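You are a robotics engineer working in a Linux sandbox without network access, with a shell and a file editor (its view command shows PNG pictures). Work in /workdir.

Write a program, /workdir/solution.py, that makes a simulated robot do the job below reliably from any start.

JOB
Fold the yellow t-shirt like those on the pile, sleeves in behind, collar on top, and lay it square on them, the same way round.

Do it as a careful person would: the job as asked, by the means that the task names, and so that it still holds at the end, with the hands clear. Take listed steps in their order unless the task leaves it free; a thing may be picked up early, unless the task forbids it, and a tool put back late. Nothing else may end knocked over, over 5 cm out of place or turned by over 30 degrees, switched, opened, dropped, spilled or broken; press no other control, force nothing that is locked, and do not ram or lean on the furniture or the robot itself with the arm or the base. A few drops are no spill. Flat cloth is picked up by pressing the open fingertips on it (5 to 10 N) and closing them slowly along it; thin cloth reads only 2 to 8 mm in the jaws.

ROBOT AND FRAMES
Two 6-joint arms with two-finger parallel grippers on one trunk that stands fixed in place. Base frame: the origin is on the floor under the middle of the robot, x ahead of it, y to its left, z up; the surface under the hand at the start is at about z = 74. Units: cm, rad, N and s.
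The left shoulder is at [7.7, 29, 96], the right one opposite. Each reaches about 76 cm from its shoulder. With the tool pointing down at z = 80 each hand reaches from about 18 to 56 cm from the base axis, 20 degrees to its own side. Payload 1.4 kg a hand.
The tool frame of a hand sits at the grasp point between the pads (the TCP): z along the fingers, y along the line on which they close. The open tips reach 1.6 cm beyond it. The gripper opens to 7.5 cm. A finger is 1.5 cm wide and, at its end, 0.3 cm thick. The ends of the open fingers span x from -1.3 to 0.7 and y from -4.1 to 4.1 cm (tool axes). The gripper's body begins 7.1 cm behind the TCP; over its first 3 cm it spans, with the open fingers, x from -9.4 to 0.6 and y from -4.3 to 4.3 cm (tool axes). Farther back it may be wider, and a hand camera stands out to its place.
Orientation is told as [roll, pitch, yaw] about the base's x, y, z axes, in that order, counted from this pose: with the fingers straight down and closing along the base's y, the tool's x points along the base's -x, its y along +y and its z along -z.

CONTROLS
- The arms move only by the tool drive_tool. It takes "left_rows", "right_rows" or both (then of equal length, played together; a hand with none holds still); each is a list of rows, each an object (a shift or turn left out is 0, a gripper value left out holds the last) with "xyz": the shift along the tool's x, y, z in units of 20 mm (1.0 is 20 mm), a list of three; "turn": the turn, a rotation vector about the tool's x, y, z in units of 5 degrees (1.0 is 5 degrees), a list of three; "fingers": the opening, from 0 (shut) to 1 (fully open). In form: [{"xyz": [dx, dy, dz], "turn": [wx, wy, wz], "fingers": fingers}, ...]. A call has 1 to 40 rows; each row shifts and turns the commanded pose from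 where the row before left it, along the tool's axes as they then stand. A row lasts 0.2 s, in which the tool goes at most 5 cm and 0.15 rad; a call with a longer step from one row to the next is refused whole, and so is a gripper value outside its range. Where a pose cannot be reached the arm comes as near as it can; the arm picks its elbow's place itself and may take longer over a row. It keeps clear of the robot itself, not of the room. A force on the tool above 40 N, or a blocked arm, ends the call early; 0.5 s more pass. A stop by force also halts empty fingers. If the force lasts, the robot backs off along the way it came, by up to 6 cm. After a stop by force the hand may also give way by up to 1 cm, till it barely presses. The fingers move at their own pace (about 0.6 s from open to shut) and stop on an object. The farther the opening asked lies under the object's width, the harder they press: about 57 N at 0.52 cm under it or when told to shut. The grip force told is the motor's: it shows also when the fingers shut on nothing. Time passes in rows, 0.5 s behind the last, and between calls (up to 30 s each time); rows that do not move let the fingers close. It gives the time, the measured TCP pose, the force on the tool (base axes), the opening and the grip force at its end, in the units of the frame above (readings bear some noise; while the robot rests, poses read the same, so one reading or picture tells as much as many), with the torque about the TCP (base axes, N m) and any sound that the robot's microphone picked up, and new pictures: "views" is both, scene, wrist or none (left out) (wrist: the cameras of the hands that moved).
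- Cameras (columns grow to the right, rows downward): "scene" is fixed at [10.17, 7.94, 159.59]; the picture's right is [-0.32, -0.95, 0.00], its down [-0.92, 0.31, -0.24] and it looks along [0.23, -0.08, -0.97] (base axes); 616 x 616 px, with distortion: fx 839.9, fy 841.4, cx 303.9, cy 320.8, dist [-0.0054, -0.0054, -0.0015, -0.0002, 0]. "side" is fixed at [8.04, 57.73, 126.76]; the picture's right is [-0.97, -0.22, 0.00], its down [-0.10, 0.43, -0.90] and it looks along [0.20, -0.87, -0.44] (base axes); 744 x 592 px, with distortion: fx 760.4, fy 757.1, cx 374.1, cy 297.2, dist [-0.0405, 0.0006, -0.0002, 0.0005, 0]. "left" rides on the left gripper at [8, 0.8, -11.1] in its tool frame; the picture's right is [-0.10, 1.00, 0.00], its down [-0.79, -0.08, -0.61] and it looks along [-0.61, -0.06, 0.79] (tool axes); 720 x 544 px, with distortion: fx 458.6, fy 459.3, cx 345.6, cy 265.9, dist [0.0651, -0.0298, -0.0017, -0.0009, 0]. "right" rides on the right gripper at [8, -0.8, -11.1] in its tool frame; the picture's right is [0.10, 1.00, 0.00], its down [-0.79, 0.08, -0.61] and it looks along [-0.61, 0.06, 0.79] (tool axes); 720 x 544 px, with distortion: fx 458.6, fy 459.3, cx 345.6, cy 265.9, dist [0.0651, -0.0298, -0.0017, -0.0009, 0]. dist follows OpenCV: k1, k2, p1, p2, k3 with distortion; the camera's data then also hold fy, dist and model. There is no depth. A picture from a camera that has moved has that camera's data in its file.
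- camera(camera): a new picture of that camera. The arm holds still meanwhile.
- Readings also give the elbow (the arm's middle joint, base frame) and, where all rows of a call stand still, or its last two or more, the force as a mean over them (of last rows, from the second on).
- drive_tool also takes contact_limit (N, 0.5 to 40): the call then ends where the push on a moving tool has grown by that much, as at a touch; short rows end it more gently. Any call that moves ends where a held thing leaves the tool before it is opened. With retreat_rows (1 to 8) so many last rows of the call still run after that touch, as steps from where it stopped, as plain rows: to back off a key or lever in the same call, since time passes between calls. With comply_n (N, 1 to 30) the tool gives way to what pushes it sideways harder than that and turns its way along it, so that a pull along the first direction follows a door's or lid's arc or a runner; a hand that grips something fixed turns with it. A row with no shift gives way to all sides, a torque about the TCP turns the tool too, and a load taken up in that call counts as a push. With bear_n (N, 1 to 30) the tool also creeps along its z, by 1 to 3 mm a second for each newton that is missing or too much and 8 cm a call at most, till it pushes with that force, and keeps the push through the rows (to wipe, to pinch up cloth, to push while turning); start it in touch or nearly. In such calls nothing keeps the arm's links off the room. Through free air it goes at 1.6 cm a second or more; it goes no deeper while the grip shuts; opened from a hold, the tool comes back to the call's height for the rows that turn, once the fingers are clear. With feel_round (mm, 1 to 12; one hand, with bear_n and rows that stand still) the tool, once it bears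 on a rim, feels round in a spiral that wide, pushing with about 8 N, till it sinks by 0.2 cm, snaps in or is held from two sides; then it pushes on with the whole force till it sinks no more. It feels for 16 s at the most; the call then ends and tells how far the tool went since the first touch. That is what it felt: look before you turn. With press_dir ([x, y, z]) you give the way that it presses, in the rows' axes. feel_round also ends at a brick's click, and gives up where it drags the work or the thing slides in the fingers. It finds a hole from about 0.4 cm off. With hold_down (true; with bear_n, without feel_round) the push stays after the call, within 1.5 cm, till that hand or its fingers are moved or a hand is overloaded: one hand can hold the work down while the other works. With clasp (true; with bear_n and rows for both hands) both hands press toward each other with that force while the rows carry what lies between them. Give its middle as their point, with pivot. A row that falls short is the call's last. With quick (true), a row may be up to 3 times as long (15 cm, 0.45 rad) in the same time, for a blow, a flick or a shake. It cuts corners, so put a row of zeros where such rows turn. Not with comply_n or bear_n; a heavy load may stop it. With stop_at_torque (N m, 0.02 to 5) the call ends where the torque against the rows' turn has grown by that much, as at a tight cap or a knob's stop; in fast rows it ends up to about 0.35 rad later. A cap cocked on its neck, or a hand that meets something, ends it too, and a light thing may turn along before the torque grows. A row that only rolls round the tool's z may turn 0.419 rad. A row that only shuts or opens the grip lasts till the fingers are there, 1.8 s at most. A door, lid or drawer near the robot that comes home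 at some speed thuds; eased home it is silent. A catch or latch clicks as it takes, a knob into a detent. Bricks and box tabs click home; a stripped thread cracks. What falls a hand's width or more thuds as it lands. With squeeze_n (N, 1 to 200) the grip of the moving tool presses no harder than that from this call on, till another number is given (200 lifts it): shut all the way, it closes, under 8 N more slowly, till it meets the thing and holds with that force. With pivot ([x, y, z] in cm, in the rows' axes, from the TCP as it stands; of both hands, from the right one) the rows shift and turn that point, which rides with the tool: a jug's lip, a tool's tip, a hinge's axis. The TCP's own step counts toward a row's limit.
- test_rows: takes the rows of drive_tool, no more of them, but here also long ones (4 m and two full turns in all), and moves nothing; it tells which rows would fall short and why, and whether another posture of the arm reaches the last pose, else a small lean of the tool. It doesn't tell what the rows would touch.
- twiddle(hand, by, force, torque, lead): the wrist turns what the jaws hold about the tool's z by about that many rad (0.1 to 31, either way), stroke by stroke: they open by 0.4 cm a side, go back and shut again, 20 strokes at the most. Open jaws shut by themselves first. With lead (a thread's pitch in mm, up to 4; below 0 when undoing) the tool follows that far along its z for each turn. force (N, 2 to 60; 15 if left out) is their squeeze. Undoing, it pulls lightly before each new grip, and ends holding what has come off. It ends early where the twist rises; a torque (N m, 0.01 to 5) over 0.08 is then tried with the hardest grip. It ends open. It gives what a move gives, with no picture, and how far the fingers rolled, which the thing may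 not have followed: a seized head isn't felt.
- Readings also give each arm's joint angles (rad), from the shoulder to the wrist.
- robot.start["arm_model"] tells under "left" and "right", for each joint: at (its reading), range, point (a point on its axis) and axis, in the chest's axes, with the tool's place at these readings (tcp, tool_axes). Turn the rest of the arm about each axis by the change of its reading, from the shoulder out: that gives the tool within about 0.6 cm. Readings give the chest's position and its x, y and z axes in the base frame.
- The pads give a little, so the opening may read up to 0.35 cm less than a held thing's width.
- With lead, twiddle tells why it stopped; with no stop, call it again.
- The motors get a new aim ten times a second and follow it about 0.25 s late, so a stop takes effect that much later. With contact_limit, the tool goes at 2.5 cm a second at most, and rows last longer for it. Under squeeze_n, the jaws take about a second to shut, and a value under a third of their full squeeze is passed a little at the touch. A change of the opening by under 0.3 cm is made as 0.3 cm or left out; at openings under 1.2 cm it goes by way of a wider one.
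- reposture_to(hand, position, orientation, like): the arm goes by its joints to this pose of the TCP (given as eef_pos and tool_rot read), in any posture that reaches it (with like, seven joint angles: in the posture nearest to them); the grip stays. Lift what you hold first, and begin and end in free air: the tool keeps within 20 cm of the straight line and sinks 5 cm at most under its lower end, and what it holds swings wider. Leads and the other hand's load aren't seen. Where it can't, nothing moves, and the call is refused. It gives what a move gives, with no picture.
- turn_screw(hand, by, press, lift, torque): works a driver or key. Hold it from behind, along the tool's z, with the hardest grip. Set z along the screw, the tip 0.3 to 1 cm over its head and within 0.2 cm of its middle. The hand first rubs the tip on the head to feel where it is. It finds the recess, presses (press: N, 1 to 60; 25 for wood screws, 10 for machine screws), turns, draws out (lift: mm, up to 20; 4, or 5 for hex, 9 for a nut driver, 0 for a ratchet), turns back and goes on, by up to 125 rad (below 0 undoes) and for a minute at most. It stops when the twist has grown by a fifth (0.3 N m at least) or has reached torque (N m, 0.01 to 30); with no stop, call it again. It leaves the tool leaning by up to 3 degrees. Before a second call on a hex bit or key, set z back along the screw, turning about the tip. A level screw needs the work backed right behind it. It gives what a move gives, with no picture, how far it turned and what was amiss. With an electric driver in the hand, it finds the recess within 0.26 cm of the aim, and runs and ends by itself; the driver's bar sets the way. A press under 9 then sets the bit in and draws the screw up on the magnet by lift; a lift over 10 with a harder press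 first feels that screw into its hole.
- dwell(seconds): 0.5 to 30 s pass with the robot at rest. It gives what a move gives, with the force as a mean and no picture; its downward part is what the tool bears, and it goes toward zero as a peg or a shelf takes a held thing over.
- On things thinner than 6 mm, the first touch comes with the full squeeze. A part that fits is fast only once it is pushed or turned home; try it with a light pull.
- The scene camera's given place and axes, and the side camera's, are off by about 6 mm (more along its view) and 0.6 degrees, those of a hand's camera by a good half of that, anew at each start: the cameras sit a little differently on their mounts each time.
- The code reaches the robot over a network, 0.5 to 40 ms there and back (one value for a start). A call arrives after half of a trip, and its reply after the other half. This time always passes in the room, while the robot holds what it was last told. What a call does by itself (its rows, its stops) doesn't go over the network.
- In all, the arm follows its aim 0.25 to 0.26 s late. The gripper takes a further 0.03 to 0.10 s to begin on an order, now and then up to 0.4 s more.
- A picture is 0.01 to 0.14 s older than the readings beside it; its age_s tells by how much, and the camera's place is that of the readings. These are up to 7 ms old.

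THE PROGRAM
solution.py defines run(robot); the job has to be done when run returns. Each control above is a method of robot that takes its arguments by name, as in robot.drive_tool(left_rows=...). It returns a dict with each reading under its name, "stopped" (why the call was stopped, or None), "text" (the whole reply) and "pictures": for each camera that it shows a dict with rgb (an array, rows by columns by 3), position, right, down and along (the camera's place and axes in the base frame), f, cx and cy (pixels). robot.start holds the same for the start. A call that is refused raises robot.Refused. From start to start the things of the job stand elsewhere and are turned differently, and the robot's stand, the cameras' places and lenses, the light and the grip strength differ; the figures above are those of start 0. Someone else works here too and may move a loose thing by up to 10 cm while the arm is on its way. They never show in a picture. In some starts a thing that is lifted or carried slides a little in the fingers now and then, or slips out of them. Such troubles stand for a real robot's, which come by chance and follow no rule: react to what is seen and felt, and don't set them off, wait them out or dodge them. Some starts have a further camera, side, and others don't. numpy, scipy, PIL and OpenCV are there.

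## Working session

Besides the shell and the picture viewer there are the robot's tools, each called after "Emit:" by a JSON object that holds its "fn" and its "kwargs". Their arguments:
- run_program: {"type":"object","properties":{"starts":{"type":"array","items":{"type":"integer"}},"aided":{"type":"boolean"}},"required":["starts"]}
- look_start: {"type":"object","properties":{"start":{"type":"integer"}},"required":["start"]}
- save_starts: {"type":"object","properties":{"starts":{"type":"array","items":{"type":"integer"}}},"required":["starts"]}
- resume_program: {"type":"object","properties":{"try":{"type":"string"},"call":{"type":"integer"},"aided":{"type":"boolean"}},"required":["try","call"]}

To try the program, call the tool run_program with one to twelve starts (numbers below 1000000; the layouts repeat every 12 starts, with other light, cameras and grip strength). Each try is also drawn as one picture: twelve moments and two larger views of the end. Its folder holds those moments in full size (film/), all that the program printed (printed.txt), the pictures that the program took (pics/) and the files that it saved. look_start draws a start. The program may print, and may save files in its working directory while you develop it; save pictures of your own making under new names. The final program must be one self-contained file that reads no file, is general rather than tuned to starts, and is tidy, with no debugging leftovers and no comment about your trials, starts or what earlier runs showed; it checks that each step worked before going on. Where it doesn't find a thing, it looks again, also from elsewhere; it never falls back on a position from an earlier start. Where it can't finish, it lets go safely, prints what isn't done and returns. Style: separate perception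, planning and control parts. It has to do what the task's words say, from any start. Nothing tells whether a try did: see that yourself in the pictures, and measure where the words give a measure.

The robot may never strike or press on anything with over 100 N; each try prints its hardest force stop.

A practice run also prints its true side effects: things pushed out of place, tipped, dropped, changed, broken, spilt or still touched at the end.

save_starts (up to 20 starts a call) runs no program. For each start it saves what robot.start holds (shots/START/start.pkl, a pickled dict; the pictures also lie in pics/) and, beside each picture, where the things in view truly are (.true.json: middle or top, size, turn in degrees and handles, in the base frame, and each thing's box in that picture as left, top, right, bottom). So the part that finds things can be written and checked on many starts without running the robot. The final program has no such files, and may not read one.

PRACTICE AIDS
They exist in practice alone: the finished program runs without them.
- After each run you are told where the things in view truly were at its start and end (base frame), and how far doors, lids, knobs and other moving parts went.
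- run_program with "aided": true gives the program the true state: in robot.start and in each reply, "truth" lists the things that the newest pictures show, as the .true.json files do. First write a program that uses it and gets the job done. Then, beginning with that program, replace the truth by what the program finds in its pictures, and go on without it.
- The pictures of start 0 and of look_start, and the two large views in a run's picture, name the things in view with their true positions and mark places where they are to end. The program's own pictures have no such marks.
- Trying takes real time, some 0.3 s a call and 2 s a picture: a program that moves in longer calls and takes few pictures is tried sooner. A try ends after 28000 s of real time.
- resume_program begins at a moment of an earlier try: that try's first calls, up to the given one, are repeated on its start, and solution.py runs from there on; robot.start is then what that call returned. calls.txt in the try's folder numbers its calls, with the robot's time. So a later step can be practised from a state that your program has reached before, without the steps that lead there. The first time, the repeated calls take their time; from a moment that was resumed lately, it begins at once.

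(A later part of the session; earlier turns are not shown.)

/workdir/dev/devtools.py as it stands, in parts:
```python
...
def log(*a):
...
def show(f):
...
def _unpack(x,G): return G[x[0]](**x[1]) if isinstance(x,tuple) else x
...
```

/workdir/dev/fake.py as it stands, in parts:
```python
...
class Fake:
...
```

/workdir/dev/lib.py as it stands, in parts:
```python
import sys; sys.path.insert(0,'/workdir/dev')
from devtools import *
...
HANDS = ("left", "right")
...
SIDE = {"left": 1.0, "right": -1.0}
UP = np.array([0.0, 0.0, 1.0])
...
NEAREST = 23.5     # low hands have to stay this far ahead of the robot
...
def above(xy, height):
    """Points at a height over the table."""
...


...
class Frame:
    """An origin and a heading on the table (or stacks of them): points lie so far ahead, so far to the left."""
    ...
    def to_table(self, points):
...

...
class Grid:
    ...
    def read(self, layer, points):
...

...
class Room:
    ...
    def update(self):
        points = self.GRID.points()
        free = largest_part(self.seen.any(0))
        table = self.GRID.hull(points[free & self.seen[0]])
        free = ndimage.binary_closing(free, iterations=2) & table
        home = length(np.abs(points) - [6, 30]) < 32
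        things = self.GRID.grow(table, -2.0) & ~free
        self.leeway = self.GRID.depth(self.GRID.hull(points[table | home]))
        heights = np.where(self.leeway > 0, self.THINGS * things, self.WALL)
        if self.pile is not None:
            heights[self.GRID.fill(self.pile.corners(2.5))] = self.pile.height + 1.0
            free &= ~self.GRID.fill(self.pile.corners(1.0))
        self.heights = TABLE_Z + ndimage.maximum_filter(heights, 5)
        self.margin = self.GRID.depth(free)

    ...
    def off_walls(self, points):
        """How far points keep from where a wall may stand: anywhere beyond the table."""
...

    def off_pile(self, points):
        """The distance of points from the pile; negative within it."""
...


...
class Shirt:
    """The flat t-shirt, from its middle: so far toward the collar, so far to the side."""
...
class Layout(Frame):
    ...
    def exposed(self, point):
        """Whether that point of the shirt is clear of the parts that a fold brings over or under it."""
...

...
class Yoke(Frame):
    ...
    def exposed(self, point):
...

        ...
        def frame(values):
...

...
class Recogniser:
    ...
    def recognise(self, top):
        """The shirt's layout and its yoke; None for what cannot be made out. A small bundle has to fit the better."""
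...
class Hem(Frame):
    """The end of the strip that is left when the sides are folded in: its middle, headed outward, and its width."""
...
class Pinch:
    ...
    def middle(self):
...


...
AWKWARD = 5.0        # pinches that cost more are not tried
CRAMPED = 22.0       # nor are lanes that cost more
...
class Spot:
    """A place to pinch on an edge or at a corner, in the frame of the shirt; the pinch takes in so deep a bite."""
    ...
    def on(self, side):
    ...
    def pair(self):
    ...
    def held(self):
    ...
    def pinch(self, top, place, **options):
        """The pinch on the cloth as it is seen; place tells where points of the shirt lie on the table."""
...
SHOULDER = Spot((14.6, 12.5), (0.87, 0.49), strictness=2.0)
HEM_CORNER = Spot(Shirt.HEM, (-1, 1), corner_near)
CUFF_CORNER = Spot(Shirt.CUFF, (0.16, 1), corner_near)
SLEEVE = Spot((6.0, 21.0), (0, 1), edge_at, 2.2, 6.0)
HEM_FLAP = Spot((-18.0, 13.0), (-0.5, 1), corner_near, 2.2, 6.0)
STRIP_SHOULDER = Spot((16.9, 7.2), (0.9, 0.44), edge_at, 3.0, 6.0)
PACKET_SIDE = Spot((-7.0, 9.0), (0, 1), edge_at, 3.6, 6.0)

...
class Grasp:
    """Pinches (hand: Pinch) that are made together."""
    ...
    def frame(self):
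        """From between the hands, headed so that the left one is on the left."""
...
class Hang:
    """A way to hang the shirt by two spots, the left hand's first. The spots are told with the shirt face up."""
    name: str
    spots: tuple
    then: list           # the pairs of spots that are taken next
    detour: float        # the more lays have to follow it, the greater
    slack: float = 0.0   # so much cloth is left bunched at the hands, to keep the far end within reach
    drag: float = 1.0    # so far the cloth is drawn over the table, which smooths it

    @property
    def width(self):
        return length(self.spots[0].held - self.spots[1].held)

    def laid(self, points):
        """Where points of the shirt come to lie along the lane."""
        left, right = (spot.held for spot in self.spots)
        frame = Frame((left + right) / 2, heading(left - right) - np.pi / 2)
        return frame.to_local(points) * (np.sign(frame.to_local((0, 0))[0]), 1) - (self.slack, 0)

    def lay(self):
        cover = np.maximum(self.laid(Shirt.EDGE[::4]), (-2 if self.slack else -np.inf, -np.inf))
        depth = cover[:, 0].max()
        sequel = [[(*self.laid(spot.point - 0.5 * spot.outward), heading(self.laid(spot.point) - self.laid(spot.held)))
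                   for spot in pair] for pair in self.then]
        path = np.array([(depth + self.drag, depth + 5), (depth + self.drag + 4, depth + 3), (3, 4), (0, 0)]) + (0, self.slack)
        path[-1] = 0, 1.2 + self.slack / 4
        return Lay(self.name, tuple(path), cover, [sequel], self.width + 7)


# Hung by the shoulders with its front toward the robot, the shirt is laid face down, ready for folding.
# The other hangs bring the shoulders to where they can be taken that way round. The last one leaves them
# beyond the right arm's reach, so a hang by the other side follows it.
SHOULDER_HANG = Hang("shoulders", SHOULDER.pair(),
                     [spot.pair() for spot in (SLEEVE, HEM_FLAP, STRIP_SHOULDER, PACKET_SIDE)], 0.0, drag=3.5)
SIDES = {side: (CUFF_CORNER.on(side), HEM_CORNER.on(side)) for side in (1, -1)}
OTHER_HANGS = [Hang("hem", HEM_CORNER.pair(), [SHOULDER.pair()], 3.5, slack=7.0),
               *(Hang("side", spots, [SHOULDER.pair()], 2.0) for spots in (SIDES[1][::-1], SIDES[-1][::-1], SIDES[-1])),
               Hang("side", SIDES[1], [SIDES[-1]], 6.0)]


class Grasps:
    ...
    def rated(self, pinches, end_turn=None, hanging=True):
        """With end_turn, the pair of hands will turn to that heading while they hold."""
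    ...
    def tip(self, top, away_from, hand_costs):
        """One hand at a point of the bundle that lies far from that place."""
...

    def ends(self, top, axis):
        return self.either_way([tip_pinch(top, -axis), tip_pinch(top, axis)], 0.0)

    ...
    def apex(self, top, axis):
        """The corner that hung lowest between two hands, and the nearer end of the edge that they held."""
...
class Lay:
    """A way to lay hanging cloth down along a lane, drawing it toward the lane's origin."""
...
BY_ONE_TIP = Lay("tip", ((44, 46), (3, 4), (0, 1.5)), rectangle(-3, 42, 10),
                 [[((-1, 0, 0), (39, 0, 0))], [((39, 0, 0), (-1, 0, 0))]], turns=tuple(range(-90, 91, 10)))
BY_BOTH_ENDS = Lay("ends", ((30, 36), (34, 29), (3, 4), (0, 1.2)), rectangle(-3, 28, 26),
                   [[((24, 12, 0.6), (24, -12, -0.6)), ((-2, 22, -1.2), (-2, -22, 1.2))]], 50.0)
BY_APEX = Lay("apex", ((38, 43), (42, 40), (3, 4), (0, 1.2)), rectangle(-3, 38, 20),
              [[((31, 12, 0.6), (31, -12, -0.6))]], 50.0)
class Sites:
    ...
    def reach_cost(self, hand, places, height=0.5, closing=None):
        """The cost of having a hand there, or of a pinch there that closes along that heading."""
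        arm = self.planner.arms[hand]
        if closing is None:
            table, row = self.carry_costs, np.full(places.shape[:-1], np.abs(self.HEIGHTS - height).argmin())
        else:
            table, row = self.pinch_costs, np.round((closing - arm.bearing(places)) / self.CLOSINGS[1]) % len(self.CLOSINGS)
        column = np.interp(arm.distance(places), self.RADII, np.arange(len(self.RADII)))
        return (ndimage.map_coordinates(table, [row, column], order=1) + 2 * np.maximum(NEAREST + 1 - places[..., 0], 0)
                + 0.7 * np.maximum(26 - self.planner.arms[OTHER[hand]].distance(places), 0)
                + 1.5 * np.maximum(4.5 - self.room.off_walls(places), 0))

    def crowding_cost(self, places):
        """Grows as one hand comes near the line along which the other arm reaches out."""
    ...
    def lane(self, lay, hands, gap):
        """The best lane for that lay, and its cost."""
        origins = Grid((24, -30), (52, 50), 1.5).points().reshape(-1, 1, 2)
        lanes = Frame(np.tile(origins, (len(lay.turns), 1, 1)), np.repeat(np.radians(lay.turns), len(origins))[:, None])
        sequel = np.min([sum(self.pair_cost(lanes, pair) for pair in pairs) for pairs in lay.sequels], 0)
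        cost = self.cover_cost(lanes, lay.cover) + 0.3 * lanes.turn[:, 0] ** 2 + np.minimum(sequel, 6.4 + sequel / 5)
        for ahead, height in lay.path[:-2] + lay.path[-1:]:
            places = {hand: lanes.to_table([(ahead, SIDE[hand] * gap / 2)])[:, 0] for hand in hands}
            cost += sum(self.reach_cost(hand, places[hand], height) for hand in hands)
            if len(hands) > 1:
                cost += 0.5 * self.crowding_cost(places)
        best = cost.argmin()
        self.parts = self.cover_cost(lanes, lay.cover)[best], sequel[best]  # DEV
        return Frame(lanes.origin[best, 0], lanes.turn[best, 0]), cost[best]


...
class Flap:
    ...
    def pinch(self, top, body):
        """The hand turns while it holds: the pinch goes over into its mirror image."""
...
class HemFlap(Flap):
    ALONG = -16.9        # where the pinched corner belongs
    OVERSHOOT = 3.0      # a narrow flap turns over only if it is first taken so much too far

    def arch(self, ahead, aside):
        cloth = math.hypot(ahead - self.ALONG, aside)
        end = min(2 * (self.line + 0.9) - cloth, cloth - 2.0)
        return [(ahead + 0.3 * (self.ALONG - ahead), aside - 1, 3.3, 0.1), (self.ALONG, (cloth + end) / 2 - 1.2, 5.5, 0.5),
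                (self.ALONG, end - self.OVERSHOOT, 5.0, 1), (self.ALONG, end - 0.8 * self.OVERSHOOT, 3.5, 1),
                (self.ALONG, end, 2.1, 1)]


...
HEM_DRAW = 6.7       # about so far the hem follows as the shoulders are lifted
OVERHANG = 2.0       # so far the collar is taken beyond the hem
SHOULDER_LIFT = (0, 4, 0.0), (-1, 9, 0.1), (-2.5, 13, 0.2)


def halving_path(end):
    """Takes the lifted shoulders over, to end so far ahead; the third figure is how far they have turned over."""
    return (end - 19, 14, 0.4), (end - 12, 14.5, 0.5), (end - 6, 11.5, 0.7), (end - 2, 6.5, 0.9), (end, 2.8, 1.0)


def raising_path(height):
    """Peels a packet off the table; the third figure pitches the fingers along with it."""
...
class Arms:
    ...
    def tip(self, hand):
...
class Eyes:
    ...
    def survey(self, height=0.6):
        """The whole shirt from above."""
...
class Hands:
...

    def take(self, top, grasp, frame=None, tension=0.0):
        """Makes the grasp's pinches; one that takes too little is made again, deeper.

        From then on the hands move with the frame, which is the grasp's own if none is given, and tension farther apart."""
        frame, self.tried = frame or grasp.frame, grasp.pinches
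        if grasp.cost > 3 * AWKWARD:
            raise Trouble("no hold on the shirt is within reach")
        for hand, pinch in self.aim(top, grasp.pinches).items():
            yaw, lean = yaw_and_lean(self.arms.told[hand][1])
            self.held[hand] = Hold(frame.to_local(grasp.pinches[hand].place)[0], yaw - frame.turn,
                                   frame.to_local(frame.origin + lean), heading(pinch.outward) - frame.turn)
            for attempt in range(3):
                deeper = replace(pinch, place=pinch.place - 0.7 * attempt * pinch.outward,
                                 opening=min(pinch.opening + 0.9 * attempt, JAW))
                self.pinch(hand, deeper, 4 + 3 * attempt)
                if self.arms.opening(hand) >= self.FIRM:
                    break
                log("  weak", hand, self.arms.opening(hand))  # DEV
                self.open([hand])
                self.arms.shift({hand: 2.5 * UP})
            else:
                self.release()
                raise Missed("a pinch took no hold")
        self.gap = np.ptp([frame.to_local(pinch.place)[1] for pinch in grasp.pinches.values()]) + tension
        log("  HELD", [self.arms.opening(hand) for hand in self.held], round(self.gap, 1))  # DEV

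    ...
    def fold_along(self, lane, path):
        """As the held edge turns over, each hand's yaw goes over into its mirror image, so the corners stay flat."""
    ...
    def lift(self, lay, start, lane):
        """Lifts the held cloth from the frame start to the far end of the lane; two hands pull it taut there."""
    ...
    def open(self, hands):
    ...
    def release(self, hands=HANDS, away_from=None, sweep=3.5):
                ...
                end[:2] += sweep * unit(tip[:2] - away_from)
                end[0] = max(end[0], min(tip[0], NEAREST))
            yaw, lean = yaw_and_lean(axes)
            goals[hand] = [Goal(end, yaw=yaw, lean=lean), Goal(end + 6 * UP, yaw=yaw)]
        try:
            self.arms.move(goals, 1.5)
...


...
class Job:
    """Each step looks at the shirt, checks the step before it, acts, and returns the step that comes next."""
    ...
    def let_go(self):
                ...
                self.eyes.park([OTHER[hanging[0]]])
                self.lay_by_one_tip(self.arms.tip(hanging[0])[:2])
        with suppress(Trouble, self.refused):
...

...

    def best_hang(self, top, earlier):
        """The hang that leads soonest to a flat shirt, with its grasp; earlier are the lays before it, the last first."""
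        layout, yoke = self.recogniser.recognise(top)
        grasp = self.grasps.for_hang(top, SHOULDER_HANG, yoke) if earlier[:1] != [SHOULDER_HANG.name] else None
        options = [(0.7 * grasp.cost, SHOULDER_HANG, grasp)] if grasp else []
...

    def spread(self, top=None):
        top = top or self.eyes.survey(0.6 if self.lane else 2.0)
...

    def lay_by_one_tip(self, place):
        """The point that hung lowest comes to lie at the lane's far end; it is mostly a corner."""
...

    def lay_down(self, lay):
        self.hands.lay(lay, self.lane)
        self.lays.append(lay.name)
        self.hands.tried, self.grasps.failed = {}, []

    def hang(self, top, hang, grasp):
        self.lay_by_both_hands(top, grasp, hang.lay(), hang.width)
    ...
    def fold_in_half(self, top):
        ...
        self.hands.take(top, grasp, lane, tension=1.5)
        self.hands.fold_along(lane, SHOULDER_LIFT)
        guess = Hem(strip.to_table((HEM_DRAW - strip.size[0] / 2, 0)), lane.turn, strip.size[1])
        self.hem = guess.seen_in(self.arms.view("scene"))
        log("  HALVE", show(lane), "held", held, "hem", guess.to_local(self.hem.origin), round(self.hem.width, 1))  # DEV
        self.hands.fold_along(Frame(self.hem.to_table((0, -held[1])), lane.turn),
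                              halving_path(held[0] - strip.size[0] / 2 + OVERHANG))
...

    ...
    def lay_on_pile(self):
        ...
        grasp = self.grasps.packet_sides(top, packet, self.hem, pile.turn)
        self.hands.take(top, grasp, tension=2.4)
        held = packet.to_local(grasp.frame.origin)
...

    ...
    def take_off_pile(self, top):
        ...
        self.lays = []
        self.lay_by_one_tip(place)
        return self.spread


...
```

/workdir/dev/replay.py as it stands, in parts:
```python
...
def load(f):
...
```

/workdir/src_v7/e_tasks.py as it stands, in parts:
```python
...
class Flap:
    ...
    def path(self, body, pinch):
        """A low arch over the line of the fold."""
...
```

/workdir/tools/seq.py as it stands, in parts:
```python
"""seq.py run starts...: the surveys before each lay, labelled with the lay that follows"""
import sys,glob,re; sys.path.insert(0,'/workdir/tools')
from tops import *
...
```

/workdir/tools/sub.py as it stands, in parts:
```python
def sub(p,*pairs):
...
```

```bash
cd /workdir; cat tools/sub.py; cat > /tmp/p.py <<'E'
import sys; sys.path.insert(0,'/workdir/tools')
from sub import sub
sub('src/e_tasks.py',
('HEM_CORNER = Spot(Shirt.HEM, (-1, 1), corner_near)','HEM_CORNER = Spot(Shirt.HEM, (-1, 1), corner_near, 2.8)'),
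('CUFF_CORNER = Spot(Shirt.CUFF, (0.16, 1), corner_near)','CUFF_CORNER = Spot(Shirt.CUFF, (0.16, 1), corner_near, 2.6)'),
('(-0.5, 1), corner_near, 2.2, 6.0)','(-0.5, 1), corner_near, 3.0, 6.0)'),
('ALONG = -16.9 ','ALONG = -16.6 '),
('(0, 1), edge_at, 3.6, 6.0)','(0, 1), edge_at, 4.0, 6.0)'),
('''    drag: float = 1.0    # so far the cloth is drawn over the table, which smooths it
''','''    drag: float = 1.0    # so far the cloth is drawn over the table, which smooths it
    stretch: float = 8.0  # the hands draw apart by so much at the most
'''),
('[sequel], self.width + 7)','[sequel], self.width + self.stretch)'),
('''# Hung by the shoulders with its front toward the robot, the shirt is laid face down, ready for folding.
# The other hangs bring the shoulders to where they can be taken that way round. The last one leaves them
# beyond the right arm's reach, so a hang by the other side follows it.
''','''# Hung by the shoulders with its front toward the robot, the shirt is laid face down, ready for folding.
# The other hangs lay it face up, so that its shoulders can be taken that way round.
'''),
('0.0, drag=3.5)','0.0, drag=3.5, stretch=5.0)'),
('''SIDES = {side: (CUFF_CORNER.on(side), HEM_CORNER.on(side)) for side in (1, -1)}
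OTHER_HANGS = [Hang("hem", HEM_CORNER.pair(), [SHOULDER.pair()], 3.5, slack=7.0),
               *(Hang("side", spots, [SHOULDER.pair()], 2.0) for spots in (SIDES[1][::-1], SIDES[-1][::-1], SIDES[-1])),
               Hang("side", SIDES[1], [SIDES[-1]], 6.0)]
''','''OTHER_HANGS = (Hang("hem", HEM_CORNER.pair(), [SHOULDER.pair()], 2.0, slack=7.0),
               Hang("side", (HEM_CORNER.on(-1), CUFF_CORNER.on(-1)), [SHOULDER.pair()], 2.0),
               Hang("side", (CUFF_CORNER.on(1), HEM_CORNER.on(1)), [SHOULDER.pair()], 2.0))

# The ends of the shirt's diagonals. Hung by one, each end in the hand of its own side, it is laid face up too.
DIAGONALS = (HEM_CORNER.on(1), CUFF_CORNER.on(-1)), (CUFF_CORNER.on(1), HEM_CORNER.on(-1))
'''),
('''    def ends(self, top, axis):
''','''    def corner(self, top, layout, spot, hand):
        """That hand at a corner of the shirt, if it lies open."""
        spot = replace(spot.on(layout.face), bite=3.2)
        return self.rated({hand: spot.pinch(top, layout.place)}) if layout.exposed(spot.point) else Grasp({}, np.inf)

    def ends(self, top, axis):
'''),
('''BY_BOTH_ENDS = Lay(''','''BY_CORNER = {hand: replace(BY_ONE_TIP, name="corner", turns=-SIDE[hand] * np.arange(50, 91, 10)) for hand in HANDS}
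BY_BOTH_ENDS = Lay('''),
('''                + 1.5 * np.maximum(4.5 - self.room.off_walls(places), 0))
''','''                + 1.5 * np.maximum(4.5 - self.room.off_walls(places), 0)
                + 1.5 * np.maximum(5.5 - self.room.off_pile(above(places, height)), 0))
'''),
(' + np.minimum(sequel, 6.4 + sequel / 5)',' + sequel'),
('''OVERHANG = 2.0       # so far the collar is taken beyond the hem
SHOULDER_LIFT = (0, 4, 0.0), (-1, 9, 0.1), (-2.5, 13, 0.2)


''','''OVERHANG = 2.0       # so far the collar is taken beyond the hem
SETTLING = 0.9       # so far the upper half settles to the left, the side that was folded in last


def lifting_path(draw):
    """Lifts the shoulders of the strip, and draws it so much nearer."""
    return (0, 4, 0.0), (-1, 9, 0.1), (-2.5 - draw, 13, 0.2)


'''))
sub('src/c1_scene.py',('= self.pile.height + 1.0\n            free','= self.pile.height + 2.2\n            free'))
sub('src/g_skills.py',
('''    def take(self, top, grasp, frame=None, tension=0.0):''','''    def take(self, top, grasp, frame=None, tension=0.0, firm=FIRM):'''),
('>= self.FIRM:','>= firm:'),
('''                end[0] = max(end[0], min(tip[0], NEAREST))
''','''                end[0] = max(end[0], min(tip[0], NEAREST))
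                if self.planner.room.off_pile(end) < min(4.0, self.planner.room.off_pile(tip)):
                    end = tip + 0.4 * UP
'''))
sub('src/h_job.py',
('''    def best_hang(self, top, earlier):
        """The hang that leads soonest to a flat shirt, with its grasp; earlier are the lays before it, the last first."""
        layout, yoke = self.recogniser.recognise(top)
''','''    def best_hang(self, top, layout, yoke, earlier):
        """The hang that leads soonest to a flat shirt, with its grasp; earlier are the lays before it, the last first."""
'''),
('''        self.hands.fold_along(lane, SHOULDER_LIFT)
        guess = Hem(strip.to_table((HEM_DRAW - strip.size[0] / 2, 0)), lane.turn, strip.size[1])
''','''        draw = np.clip(lane.origin[0] - NEAREST - 6.0, 0, 10)
        self.hands.fold_along(lane, lifting_path(draw))
        guess = Hem(strip.to_table((HEM_DRAW + draw - strip.size[0] / 2, 0)), lane.turn, strip.size[1])
'''),
('(0, -held[1])), lane.turn)','(0, -held[1] - SETTLING)), lane.turn)'),
('self.hands.take(top, grasp, tension=2.4)','self.hands.take(top, grasp, tension=2.4, firm=0.42)'))
s=open('src/h_job.py').read()
a=s.index('    def spread(self'); b=s.index('    def lay_down(self')
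s=s[:a]+'''    def best_corner(self, top, layout):
        """The grasp and the lay that bring the ends of a diagonal to their own sides, its cuff nearer to the middle."""
        aside = self.sites.lane(BY_BOTH_ENDS, HANDS, 45)[0].origin[1]
        options = []
        for diagonal, detour in zip(DIAGONALS, (-0.15 * aside, 0.15 * aside)):
            for spot, lay in zip(diagonal, BY_CORNER.values()):
                for hand in HANDS:
                    grasp = self.grasps.corner(top, layout, spot, hand)
                    if grasp.cost < AWKWARD:
                        options.append((grasp.cost + detour + 0.5 * self.sites.lane(lay, [hand], 0)[1], grasp, lay))
                        log("  corner", spot.point, hand, round(grasp.cost, 1), round(options[-1][0], 1))  # DEV
        return min(options, key=lambda option: option[0])[1:] if options else None

    def spread(self, top=None):
        """Makes the one lay that suits how the shirt lies; each opens it farther."""
        top = top or self.eyes.survey(0.6 if self.lane else 2.0)
        layout, yoke = self.recogniser.recognise(top)
        earlier = list(takewhile(lambda name: name != "tip", reversed(self.lays)))
        stretched_out = self.lays[-1:] in (["tip"], ["corner"])
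        hang = len(earlier) < 12 and self.best_hang(top, layout, yoke, earlier)
        if hang:
            return self.hang(top, *hang)
        if self.lays[-2:] == ["tip"] * 2 or earlier[:1] == ["corner"]:
            grasp = self.grasps.ends(top, self.lane.axis)
            log("  ENDS", round(grasp.gap, 1), round(grasp.cost, 1))  # DEV
            if grasp.cost < AWKWARD and grasp.gap > 28:
                return self.lay_by_both_hands(top, grasp, BY_BOTH_ENDS, 45)
        corner = layout and "corner" not in earlier[:2] and len(earlier) < 12 and self.best_corner(top, layout)
        if corner:
            self.hands.take(top, corner[0])
            return self.lay_by_one_hand(corner[1], corner[0].frame.origin)
        if earlier and not stretched_out and earlier.count("apex") < 2:
            grasp = self.grasps.apex(top, self.lane.axis)
            log("  APEX", round(grasp.gap, 1), round(grasp.cost, 1))  # DEV
            if grasp.cost < AWKWARD and grasp.gap > 14 and self.sites.lane(BY_APEX, HANDS, grasp.gap + 3)[1] < CRAMPED:
                return self.lay_by_both_hands(top, grasp, BY_APEX, grasp.gap + 3)
        hand_costs = {hand: self.sites.lane(BY_ONE_TIP, [hand], 0)[1] for hand in HANDS}
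        grasp = self.grasps.tip(top, self.lane.origin if stretched_out else top.centre,
                                {hand: cost - min(hand_costs.values()) for hand, cost in hand_costs.items()})
        self.hands.take(top, grasp)
        return self.lay_by_one_hand(BY_ONE_TIP, grasp.frame.origin)

    def lay_by_one_hand(self, lay, place):
        """The point that hung lowest comes to lie at the lane's far end; it is mostly a corner."""
        self.lane, self.hands.gap = self.sites.lane(lay, self.hands.held, 0)[0], 0.0
        log("  LAY", lay.name, show(self.lane))  # DEV
        self.hands.lift(lay, Frame(place, 0.0), self.lane)
        return self.lay_down(lay)

    def lay_by_both_hands(self, top, grasp, lay, width):
        """Where the cloth turns out to be of another width, it gets another lane, or is laid slack."""
        lane, cost = self.sites.lane(lay, HANDS, width)
        log("  LAY", lay.name, show(lane), round(cost, 1))  # DEV
        self.hands.take(top, grasp)
        self.hands.lift(lay, grasp.frame, lane)
        self.lane = lane
        if abs(self.hands.gap - width) > 4:
            lane, cost = self.sites.lane(lay, HANDS, self.hands.gap)
            log("  RELANE", show(lane), round(cost, 1))  # DEV
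            if cost < CRAMPED + 6:
                self.lane = lane
            else:
                self.hands.gap = min(self.hands.gap, width + 2)
        return self.lay_down(lay)

'''+s[b:]
open('src/h_job.py','w').write(s)
sub('src/h_job.py',
('''        self.hands.tried, self.grasps.failed = {}, []
''','''        self.hands.tried, self.grasps.failed = {}, []
        return self.spread
'''),
('self.lay_by_one_tip(self.arms.tip(hanging[0])[:2])','self.lay_by_one_hand(BY_ONE_TIP, self.arms.tip(hanging[0])[:2])'),
('''        self.lay_by_one_tip(place)
        return self.spread
''','''        return self.lay_by_one_hand(BY_ONE_TIP, place)
'''))
E
python3 /tmp/p.py; python3 tools/build.py lib; cat > dev/lanes.py <<'E'
import sys,glob,pickle; sys.path[:0]=['/workdir','/workdir/dev']
import lib as S, fake, devtools, numpy as np, os
os.makedirs('/tmp/fake_start0',exist_ok=True); os.chdir('/tmp/fake_start0')
for n in range(48,60):
    job=S.Job(fake.Fake(n)); s=pickle.load(open(sorted(glob.glob(f'/workdir/runs/105_start{n}/state0*.pkl'))[1],'rb'))
    job.room.seen=s['seen']; job.room.pile=devtools._unpack(s['pile'],vars(S)); job.room.update(); o=f'{n}:'
    def f(lay,hands,gap):
        l,c=job.sites.lane(lay,hands,gap); return f' |{devtools.show(l).replace(".0","")} {c:.0f} c{job.sites.parts[0]:.0f} s{job.sites.parts[1]:.0f}'
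    for h in (S.SHOULDER_HANG,)+S.OTHER_HANGS: o+=f(h.lay(),S.HANDS,h.width)
    o+=' B'+f(S.BY_BOTH_ENDS,S.HANDS,45)+' D'+f(S.BY_APEX,S.HANDS,33)+f(S.BY_APEX,S.HANDS,44)+'\n     '
    for e,l in S.BY_CORNER.items():
        for h in S.HANDS: o+=f' {e[0]}end {h[0]}'+f(l,[h],0)
    print(o)
E
python3 dev/lanes.py
```

```text
def sub(p,*pairs):
    s=open(p).read()
    for a,b in pairs:
        assert a in s,(p,a)
        s=s.replace(a,b)
    open(p,'w').write(s)
48: |(28.5,1.5,0) 3 c0 s2 |(25.5,-1.5,0) 1 c0 s0 |(25.5,3,0) 7 c0 s6 |(25.5,-3,0) 7 c0 s6 B |(27,6,0) 1 c0 s0 D |(25.5,0,0) 1 c0 s0 |(25.5,0,0) 1 c0 s0
      lend l |(25.5,33,300) 1 c0 s0 lend r |(27,13.5,310) 1 c0 s0 rend l |(25.5,-12,50) 1 c0 s0 rend r |(27,-16.5,70) 1 c0 s0
49: |(28.5,12,0) 4 c0 s3 |(25.5,12,0) 1 c0 s0 |(25.5,9,0) 9 c0 s8 |(24,12,350) 19 c2 s11 B |(27,16.5,0) 1 c0 s1 D |(27,12,355) 2 c0 s0 |(25.5,15,0) 2 c0 s1
      lend l |(25.5,33,300) 1 c0 s0 lend r |(34.5,27,300) 1 c0 s0 rend l |(28.5,-3,60) 1 c0 s0 rend r |(27,-7.5,90) 11 c0 s0
50: |(28.5,10.5,0) 3 c0 s2 |(25.5,7.5,0) 1 c0 s0 |(25.5,6,5) 7 c0 s5 |(24,10.5,350) 16 c1 s8 B |(27,13.5,0) 1 c0 s0 D |(25.5,7.5,0) 1 c0 s0 |(27,12,355) 1 c0 s0
      lend l |(25.5,33,300) 1 c0 s0 lend r |(30,18,310) 1 c0 s0 rend l |(25.5,-4.5,60) 1 c0 s0 rend r |(30,-10.5,90) 5 c1 s1
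51: |(28.5,7.5,0) 3 c0 s2 |(25.5,3,0) 1 c0 s0 |(25.5,3,0) 7 c0 s6 |(25.5,0,0) 12 c1 s10 B |(27,9,0) 1 c0 s0 D |(25.5,4.5,0) 2 c0 s0 |(25.5,4.5,0) 1 c0 s0
      lend l |(33,36,290) 1 c0 s0 lend r |(31.5,21,300) 1 c0 s0 rend l |(33,-10.5,60) 1 c0 s0 rend r |(33,-13.5,90) 1 c0 s0
52: |(28.5,-1.5,0) 3 c0 s2 |(25.5,1.5,0) 1 c0 s0 |(25.5,3,0) 7 c0 s6 |(25.5,-3,0) 7 c0 s6 B |(27,1.5,0) 1 c0 s0 D |(25.5,0,0) 1 c0 s0 |(25.5,0,0) 1 c0 s0
      lend l |(31.5,27,300) 1 c0 s0 lend r |(31.5,19.5,300) 1 c0 s0 rend l |(33,-10.5,60) 1 c0 s0 rend r |(33,-18,70) 1 c0 s0
53: |(28.5,1.5,0) 3 c0 s2 |(25.5,-1.5,0) 1 c0 s0 |(25.5,3,0) 7 c0 s6 |(25.5,-3,0) 7 c0 s6 B |(27,3,0) 1 c0 s0 D |(25.5,0,0) 1 c0 s0 |(25.5,0,0) 1 c0 s0
      lend l |(27,27,300) 1 c0 s0 lend r |(27,12,310) 1 c0 s0 rend l |(28.5,-13.5,60) 1 c0 s0 rend r |(27,-19.5,50) 1 c0 s0
54: |(33,9,355) 4 c0 s3 |(30,12,0) 1 c0 s0 |(27,7.5,0) 12 c3 s7 |(25.5,12,350) 31 c13 s14 B |(31.5,18,355) 1 c0 s1 D |(31.5,12,355) 3 c0 s1 |(30,12,0) 2 c0 s1
      lend l |(37.5,36,280) 1 c0 s0 lend r |(36,33,290) 1 c0 s0 rend l |(39,-1.5,70) 1 c0 s0 rend r |(31.5,-13.5,80) 14 c11 s0
55: |(28.5,9,0) 3 c0 s2 |(25.5,9,0) 1 c0 s0 |(25.5,6,5) 7 c0 s5 |(24,10.5,350) 15 c0 s8 B |(27,13.5,0) 1 c0 s0 D |(25.5,7.5,0) 1 c0 s0 |(27,12,355) 1 c0 s0
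      lend l |(25.5,33,300) 1 c0 s0 lend r |(30,18,310) 1 c0 s0 rend l |(25.5,-6,60) 1 c0 s0 rend r |(30,-10.5,90) 2 c0 s0
56: |(28.5,9,0) 3 c0 s2 |(25.5,9,0) 1 c0 s0 |(25.5,6,5) 7 c0 s5 |(24,10.5,350) 16 c2 s8 B |(27,13.5,0) 1 c0 s0 D |(27,12,355) 2 c0 s0 |(27,12,355) 1 c0 s0
      lend l |(33,36,290) 1 c0 s0 lend r |(33,30,290) 1 c0 s0 rend l |(33,-4.5,60) 1 c0 s0 rend r |(33,-12,90) 2 c1 s0
57: |(33,9,355) 4 c0 s3 |(30,9,0) 1 c0 s0 |(27,6,0) 9 c1 s7 |(25.5,12,350) 24 c6 s14 B |(30,13.5,0) 1 c0 s0 D |(30,6,0) 2 c0 s1 |(30,9,0) 2 c0 s1
      lend l |(36,31.5,290) 1 c0 s0 lend r |(37.5,28.5,290) 1 c0 s0 rend l |(40.5,-7.5,70) 1 c0 s0 rend r |(36,-12,90) 8 c2 s1
58: |(37.5,24,345) 10 c2 s7 |(36,28.5,345) 5 c1 s2 |(31.5,28.5,340) 33 c8 s17 |(30,27,330) 85 c32 s35 B |(33,33,355) 10 c7 s3 D |(33,-10.5,5) 25 c20 s2 |(31.5,30,350) 25 c13 s3
      lend l |(43.5,48,270) 1 c0 s0 lend r |(37.5,37.5,310) 36 c21 s1 rend l |(42,9,80) 1 c0 s0 rend r |(30,-13.5,70) 78 c71 s0
59: |(28.5,19.5,0) 5 c0 s4 |(25.5,16.5,0) 1 c0 s0 |(25.5,19.5,355) 16 c0 s12 |(24,13.5,350) 22 c1 s14 B |(28.5,27,5) 9 c1 s1 D |(24,24,0) 7 c1 s1 |(24,21,5) 11 c0 s1
      lend l |(25.5,36,290) 1 c0 s0 lend r |(31.5,36,280) 1 c0 s0 rend l |(28.5,-1.5,60) 1 c0 s0 rend r |(34.5,-12,90) 4 c2 s0
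```

```bash
cd /workdir && ls && wc -l src/* && cat tools/build.py && cat tools/brief.py && cat tools/seq.py
```

```text
dev
exp
pics
runs
shots
solution.py
src
src_old
src_v2
src_v3
src_v4
src_v5
src_v6
src_v7
src_v8
start0
tools
v
   280 src/a_geometry.py
   182 src/b_cameras.py
   138 src/c1_scene.py
   178 src/c2_shirt.py
    99 src/c3_pile.py
   232 src/d_motion.py
   423 src/e_tasks.py
   146 src/f_control.py
   309 src/g_skills.py
   292 src/h_job.py
  2279 total
"""build.py dev [exp.py | python text] | lib | final"""
import sys,glob,re,os
src=''.join(open(f).read() for f in sorted(glob.glob('/workdir/src/*.py')))
if sys.argv[1]=='final':
    src=''.join(l for l in src.splitlines(True) if not l.rstrip().endswith('# DEV'))
    open('/workdir/solution.py','w').write(src)
else:
    src="import sys; sys.path.insert(0,'/workdir/dev')\nfrom devtools import *\n"+src
    open('/workdir/dev/lib.py','w').write(src)
    src+='''
_run=run
def run(robot):
    import traceback
    try: _run(robot)
    except Exception: log(traceback.format_exc()[-900:]); print('EXC')
    log('END cpu',round(time.process_time()),'real',round(time.time()-T0))
'''
    for a in sys.argv[2:]: src+='\n'+(open(a).read() if os.path.exists(a) else a)+'\n'
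    if sys.argv[1]=='dev': open('/workdir/solution.py','w').write(src)
"""brief.py run [starts]: one line per start"""
import sys,glob,re
dirs=sorted(glob.glob(f'/workdir/runs/{sys.argv[1]}_start*'),key=lambda d:int(d.split('start')[-1]))
if len(sys.argv)>2: dirs=[d for d in dirs if d.split('start')[-1] in sys.argv[2:]]
for d in dirs:
    o=d.split('/')[-1][4:].replace('start','')+': '; t=0
    for l in open(d+'/log.txt'):
        l=l.strip()
        if l.startswith('STEP'): t=l.split()[3]; c=l.split()[5]
        if l.startswith('LAY '):
            k={'one':'A','tip':'A','apex':'D','ends':'B','side':'C','hem':'H','shoulders':'S'}[l.split()[1]]
            o+=k
            if k=='S': o+=f'@{c}'
        if l.startswith('weak'): o+='~'
        if l.startswith('FLAT'): o+=f"[{re.search(r'misfit (.{4})',l)[1]}@{c}]"
        if l.startswith('FLAP'): o+='f'
        if l.startswith('HALVE'): o+=f' half@{c}'
        if l.startswith('PACKET'): o+=f' P@{c}'
        if l.startswith('FINAL'): o+=' '+re.sub(r'FINAL \S+','FIN',l)
        if l.startswith('TROUBLE'): o+=' !'+l[8:48]+'! '
        if l.startswith('GO HOME'): o+=' HOME '
        if l.startswith('SHORTER'): o+='<'
        if 'leant' in l: o+=' LEANT '
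        if l.startswith('Traceback') or 'Error' in l: o+=' EXC '+l[:80]
        if l.startswith('END '): o+=f' |t{t} '+l[4:]
    print(re.sub(r'( ![^!]*! )(\1)+',r'\1...',o)[:int(__import__('os').environ.get('L',420))])
"""seq.py run starts...: the surveys before each lay, labelled with the lay that follows"""
import sys,glob,re; sys.path.insert(0,'/workdir/tools')
from tops import *
import os
T=[];L=[]
skip=os.environ.get('SKIP','A').split(',')
for s in sys.argv[2:]:
    d=f'/workdir/runs/{sys.argv[1]}_start{s}'; n=0; lab={}
    for l in open(d+'/log.txt'):
        if l.startswith('  SURVEY'): n=int(l.split()[1])
        if l.startswith('  LAY '): lab[n]={'tip':'A','apex':'D','ends':'B','side':'C','hem':'H','shoulders':'S'}[l.split()[1]]
        if l.startswith('  FLAT'): lab.setdefault(n,'flat')
        if l.startswith('  TROUBLE') and n in lab: lab[n]+='!'
    prev=''
    for n,k in lab.items():
        if not (k in skip and prev in skip+['']):
            o,x=render(f'{d}/top{n:02d}.pkl',float(os.environ.get('SIZE',62))); T.append(o); L.append(f'{s}:{n} {prev}>{k} {x}')
        prev=k
sheet(T,int(os.environ.get('COLS',7)),int(os.environ.get('W',275)),'/workdir/v/a.jpg',L)
```

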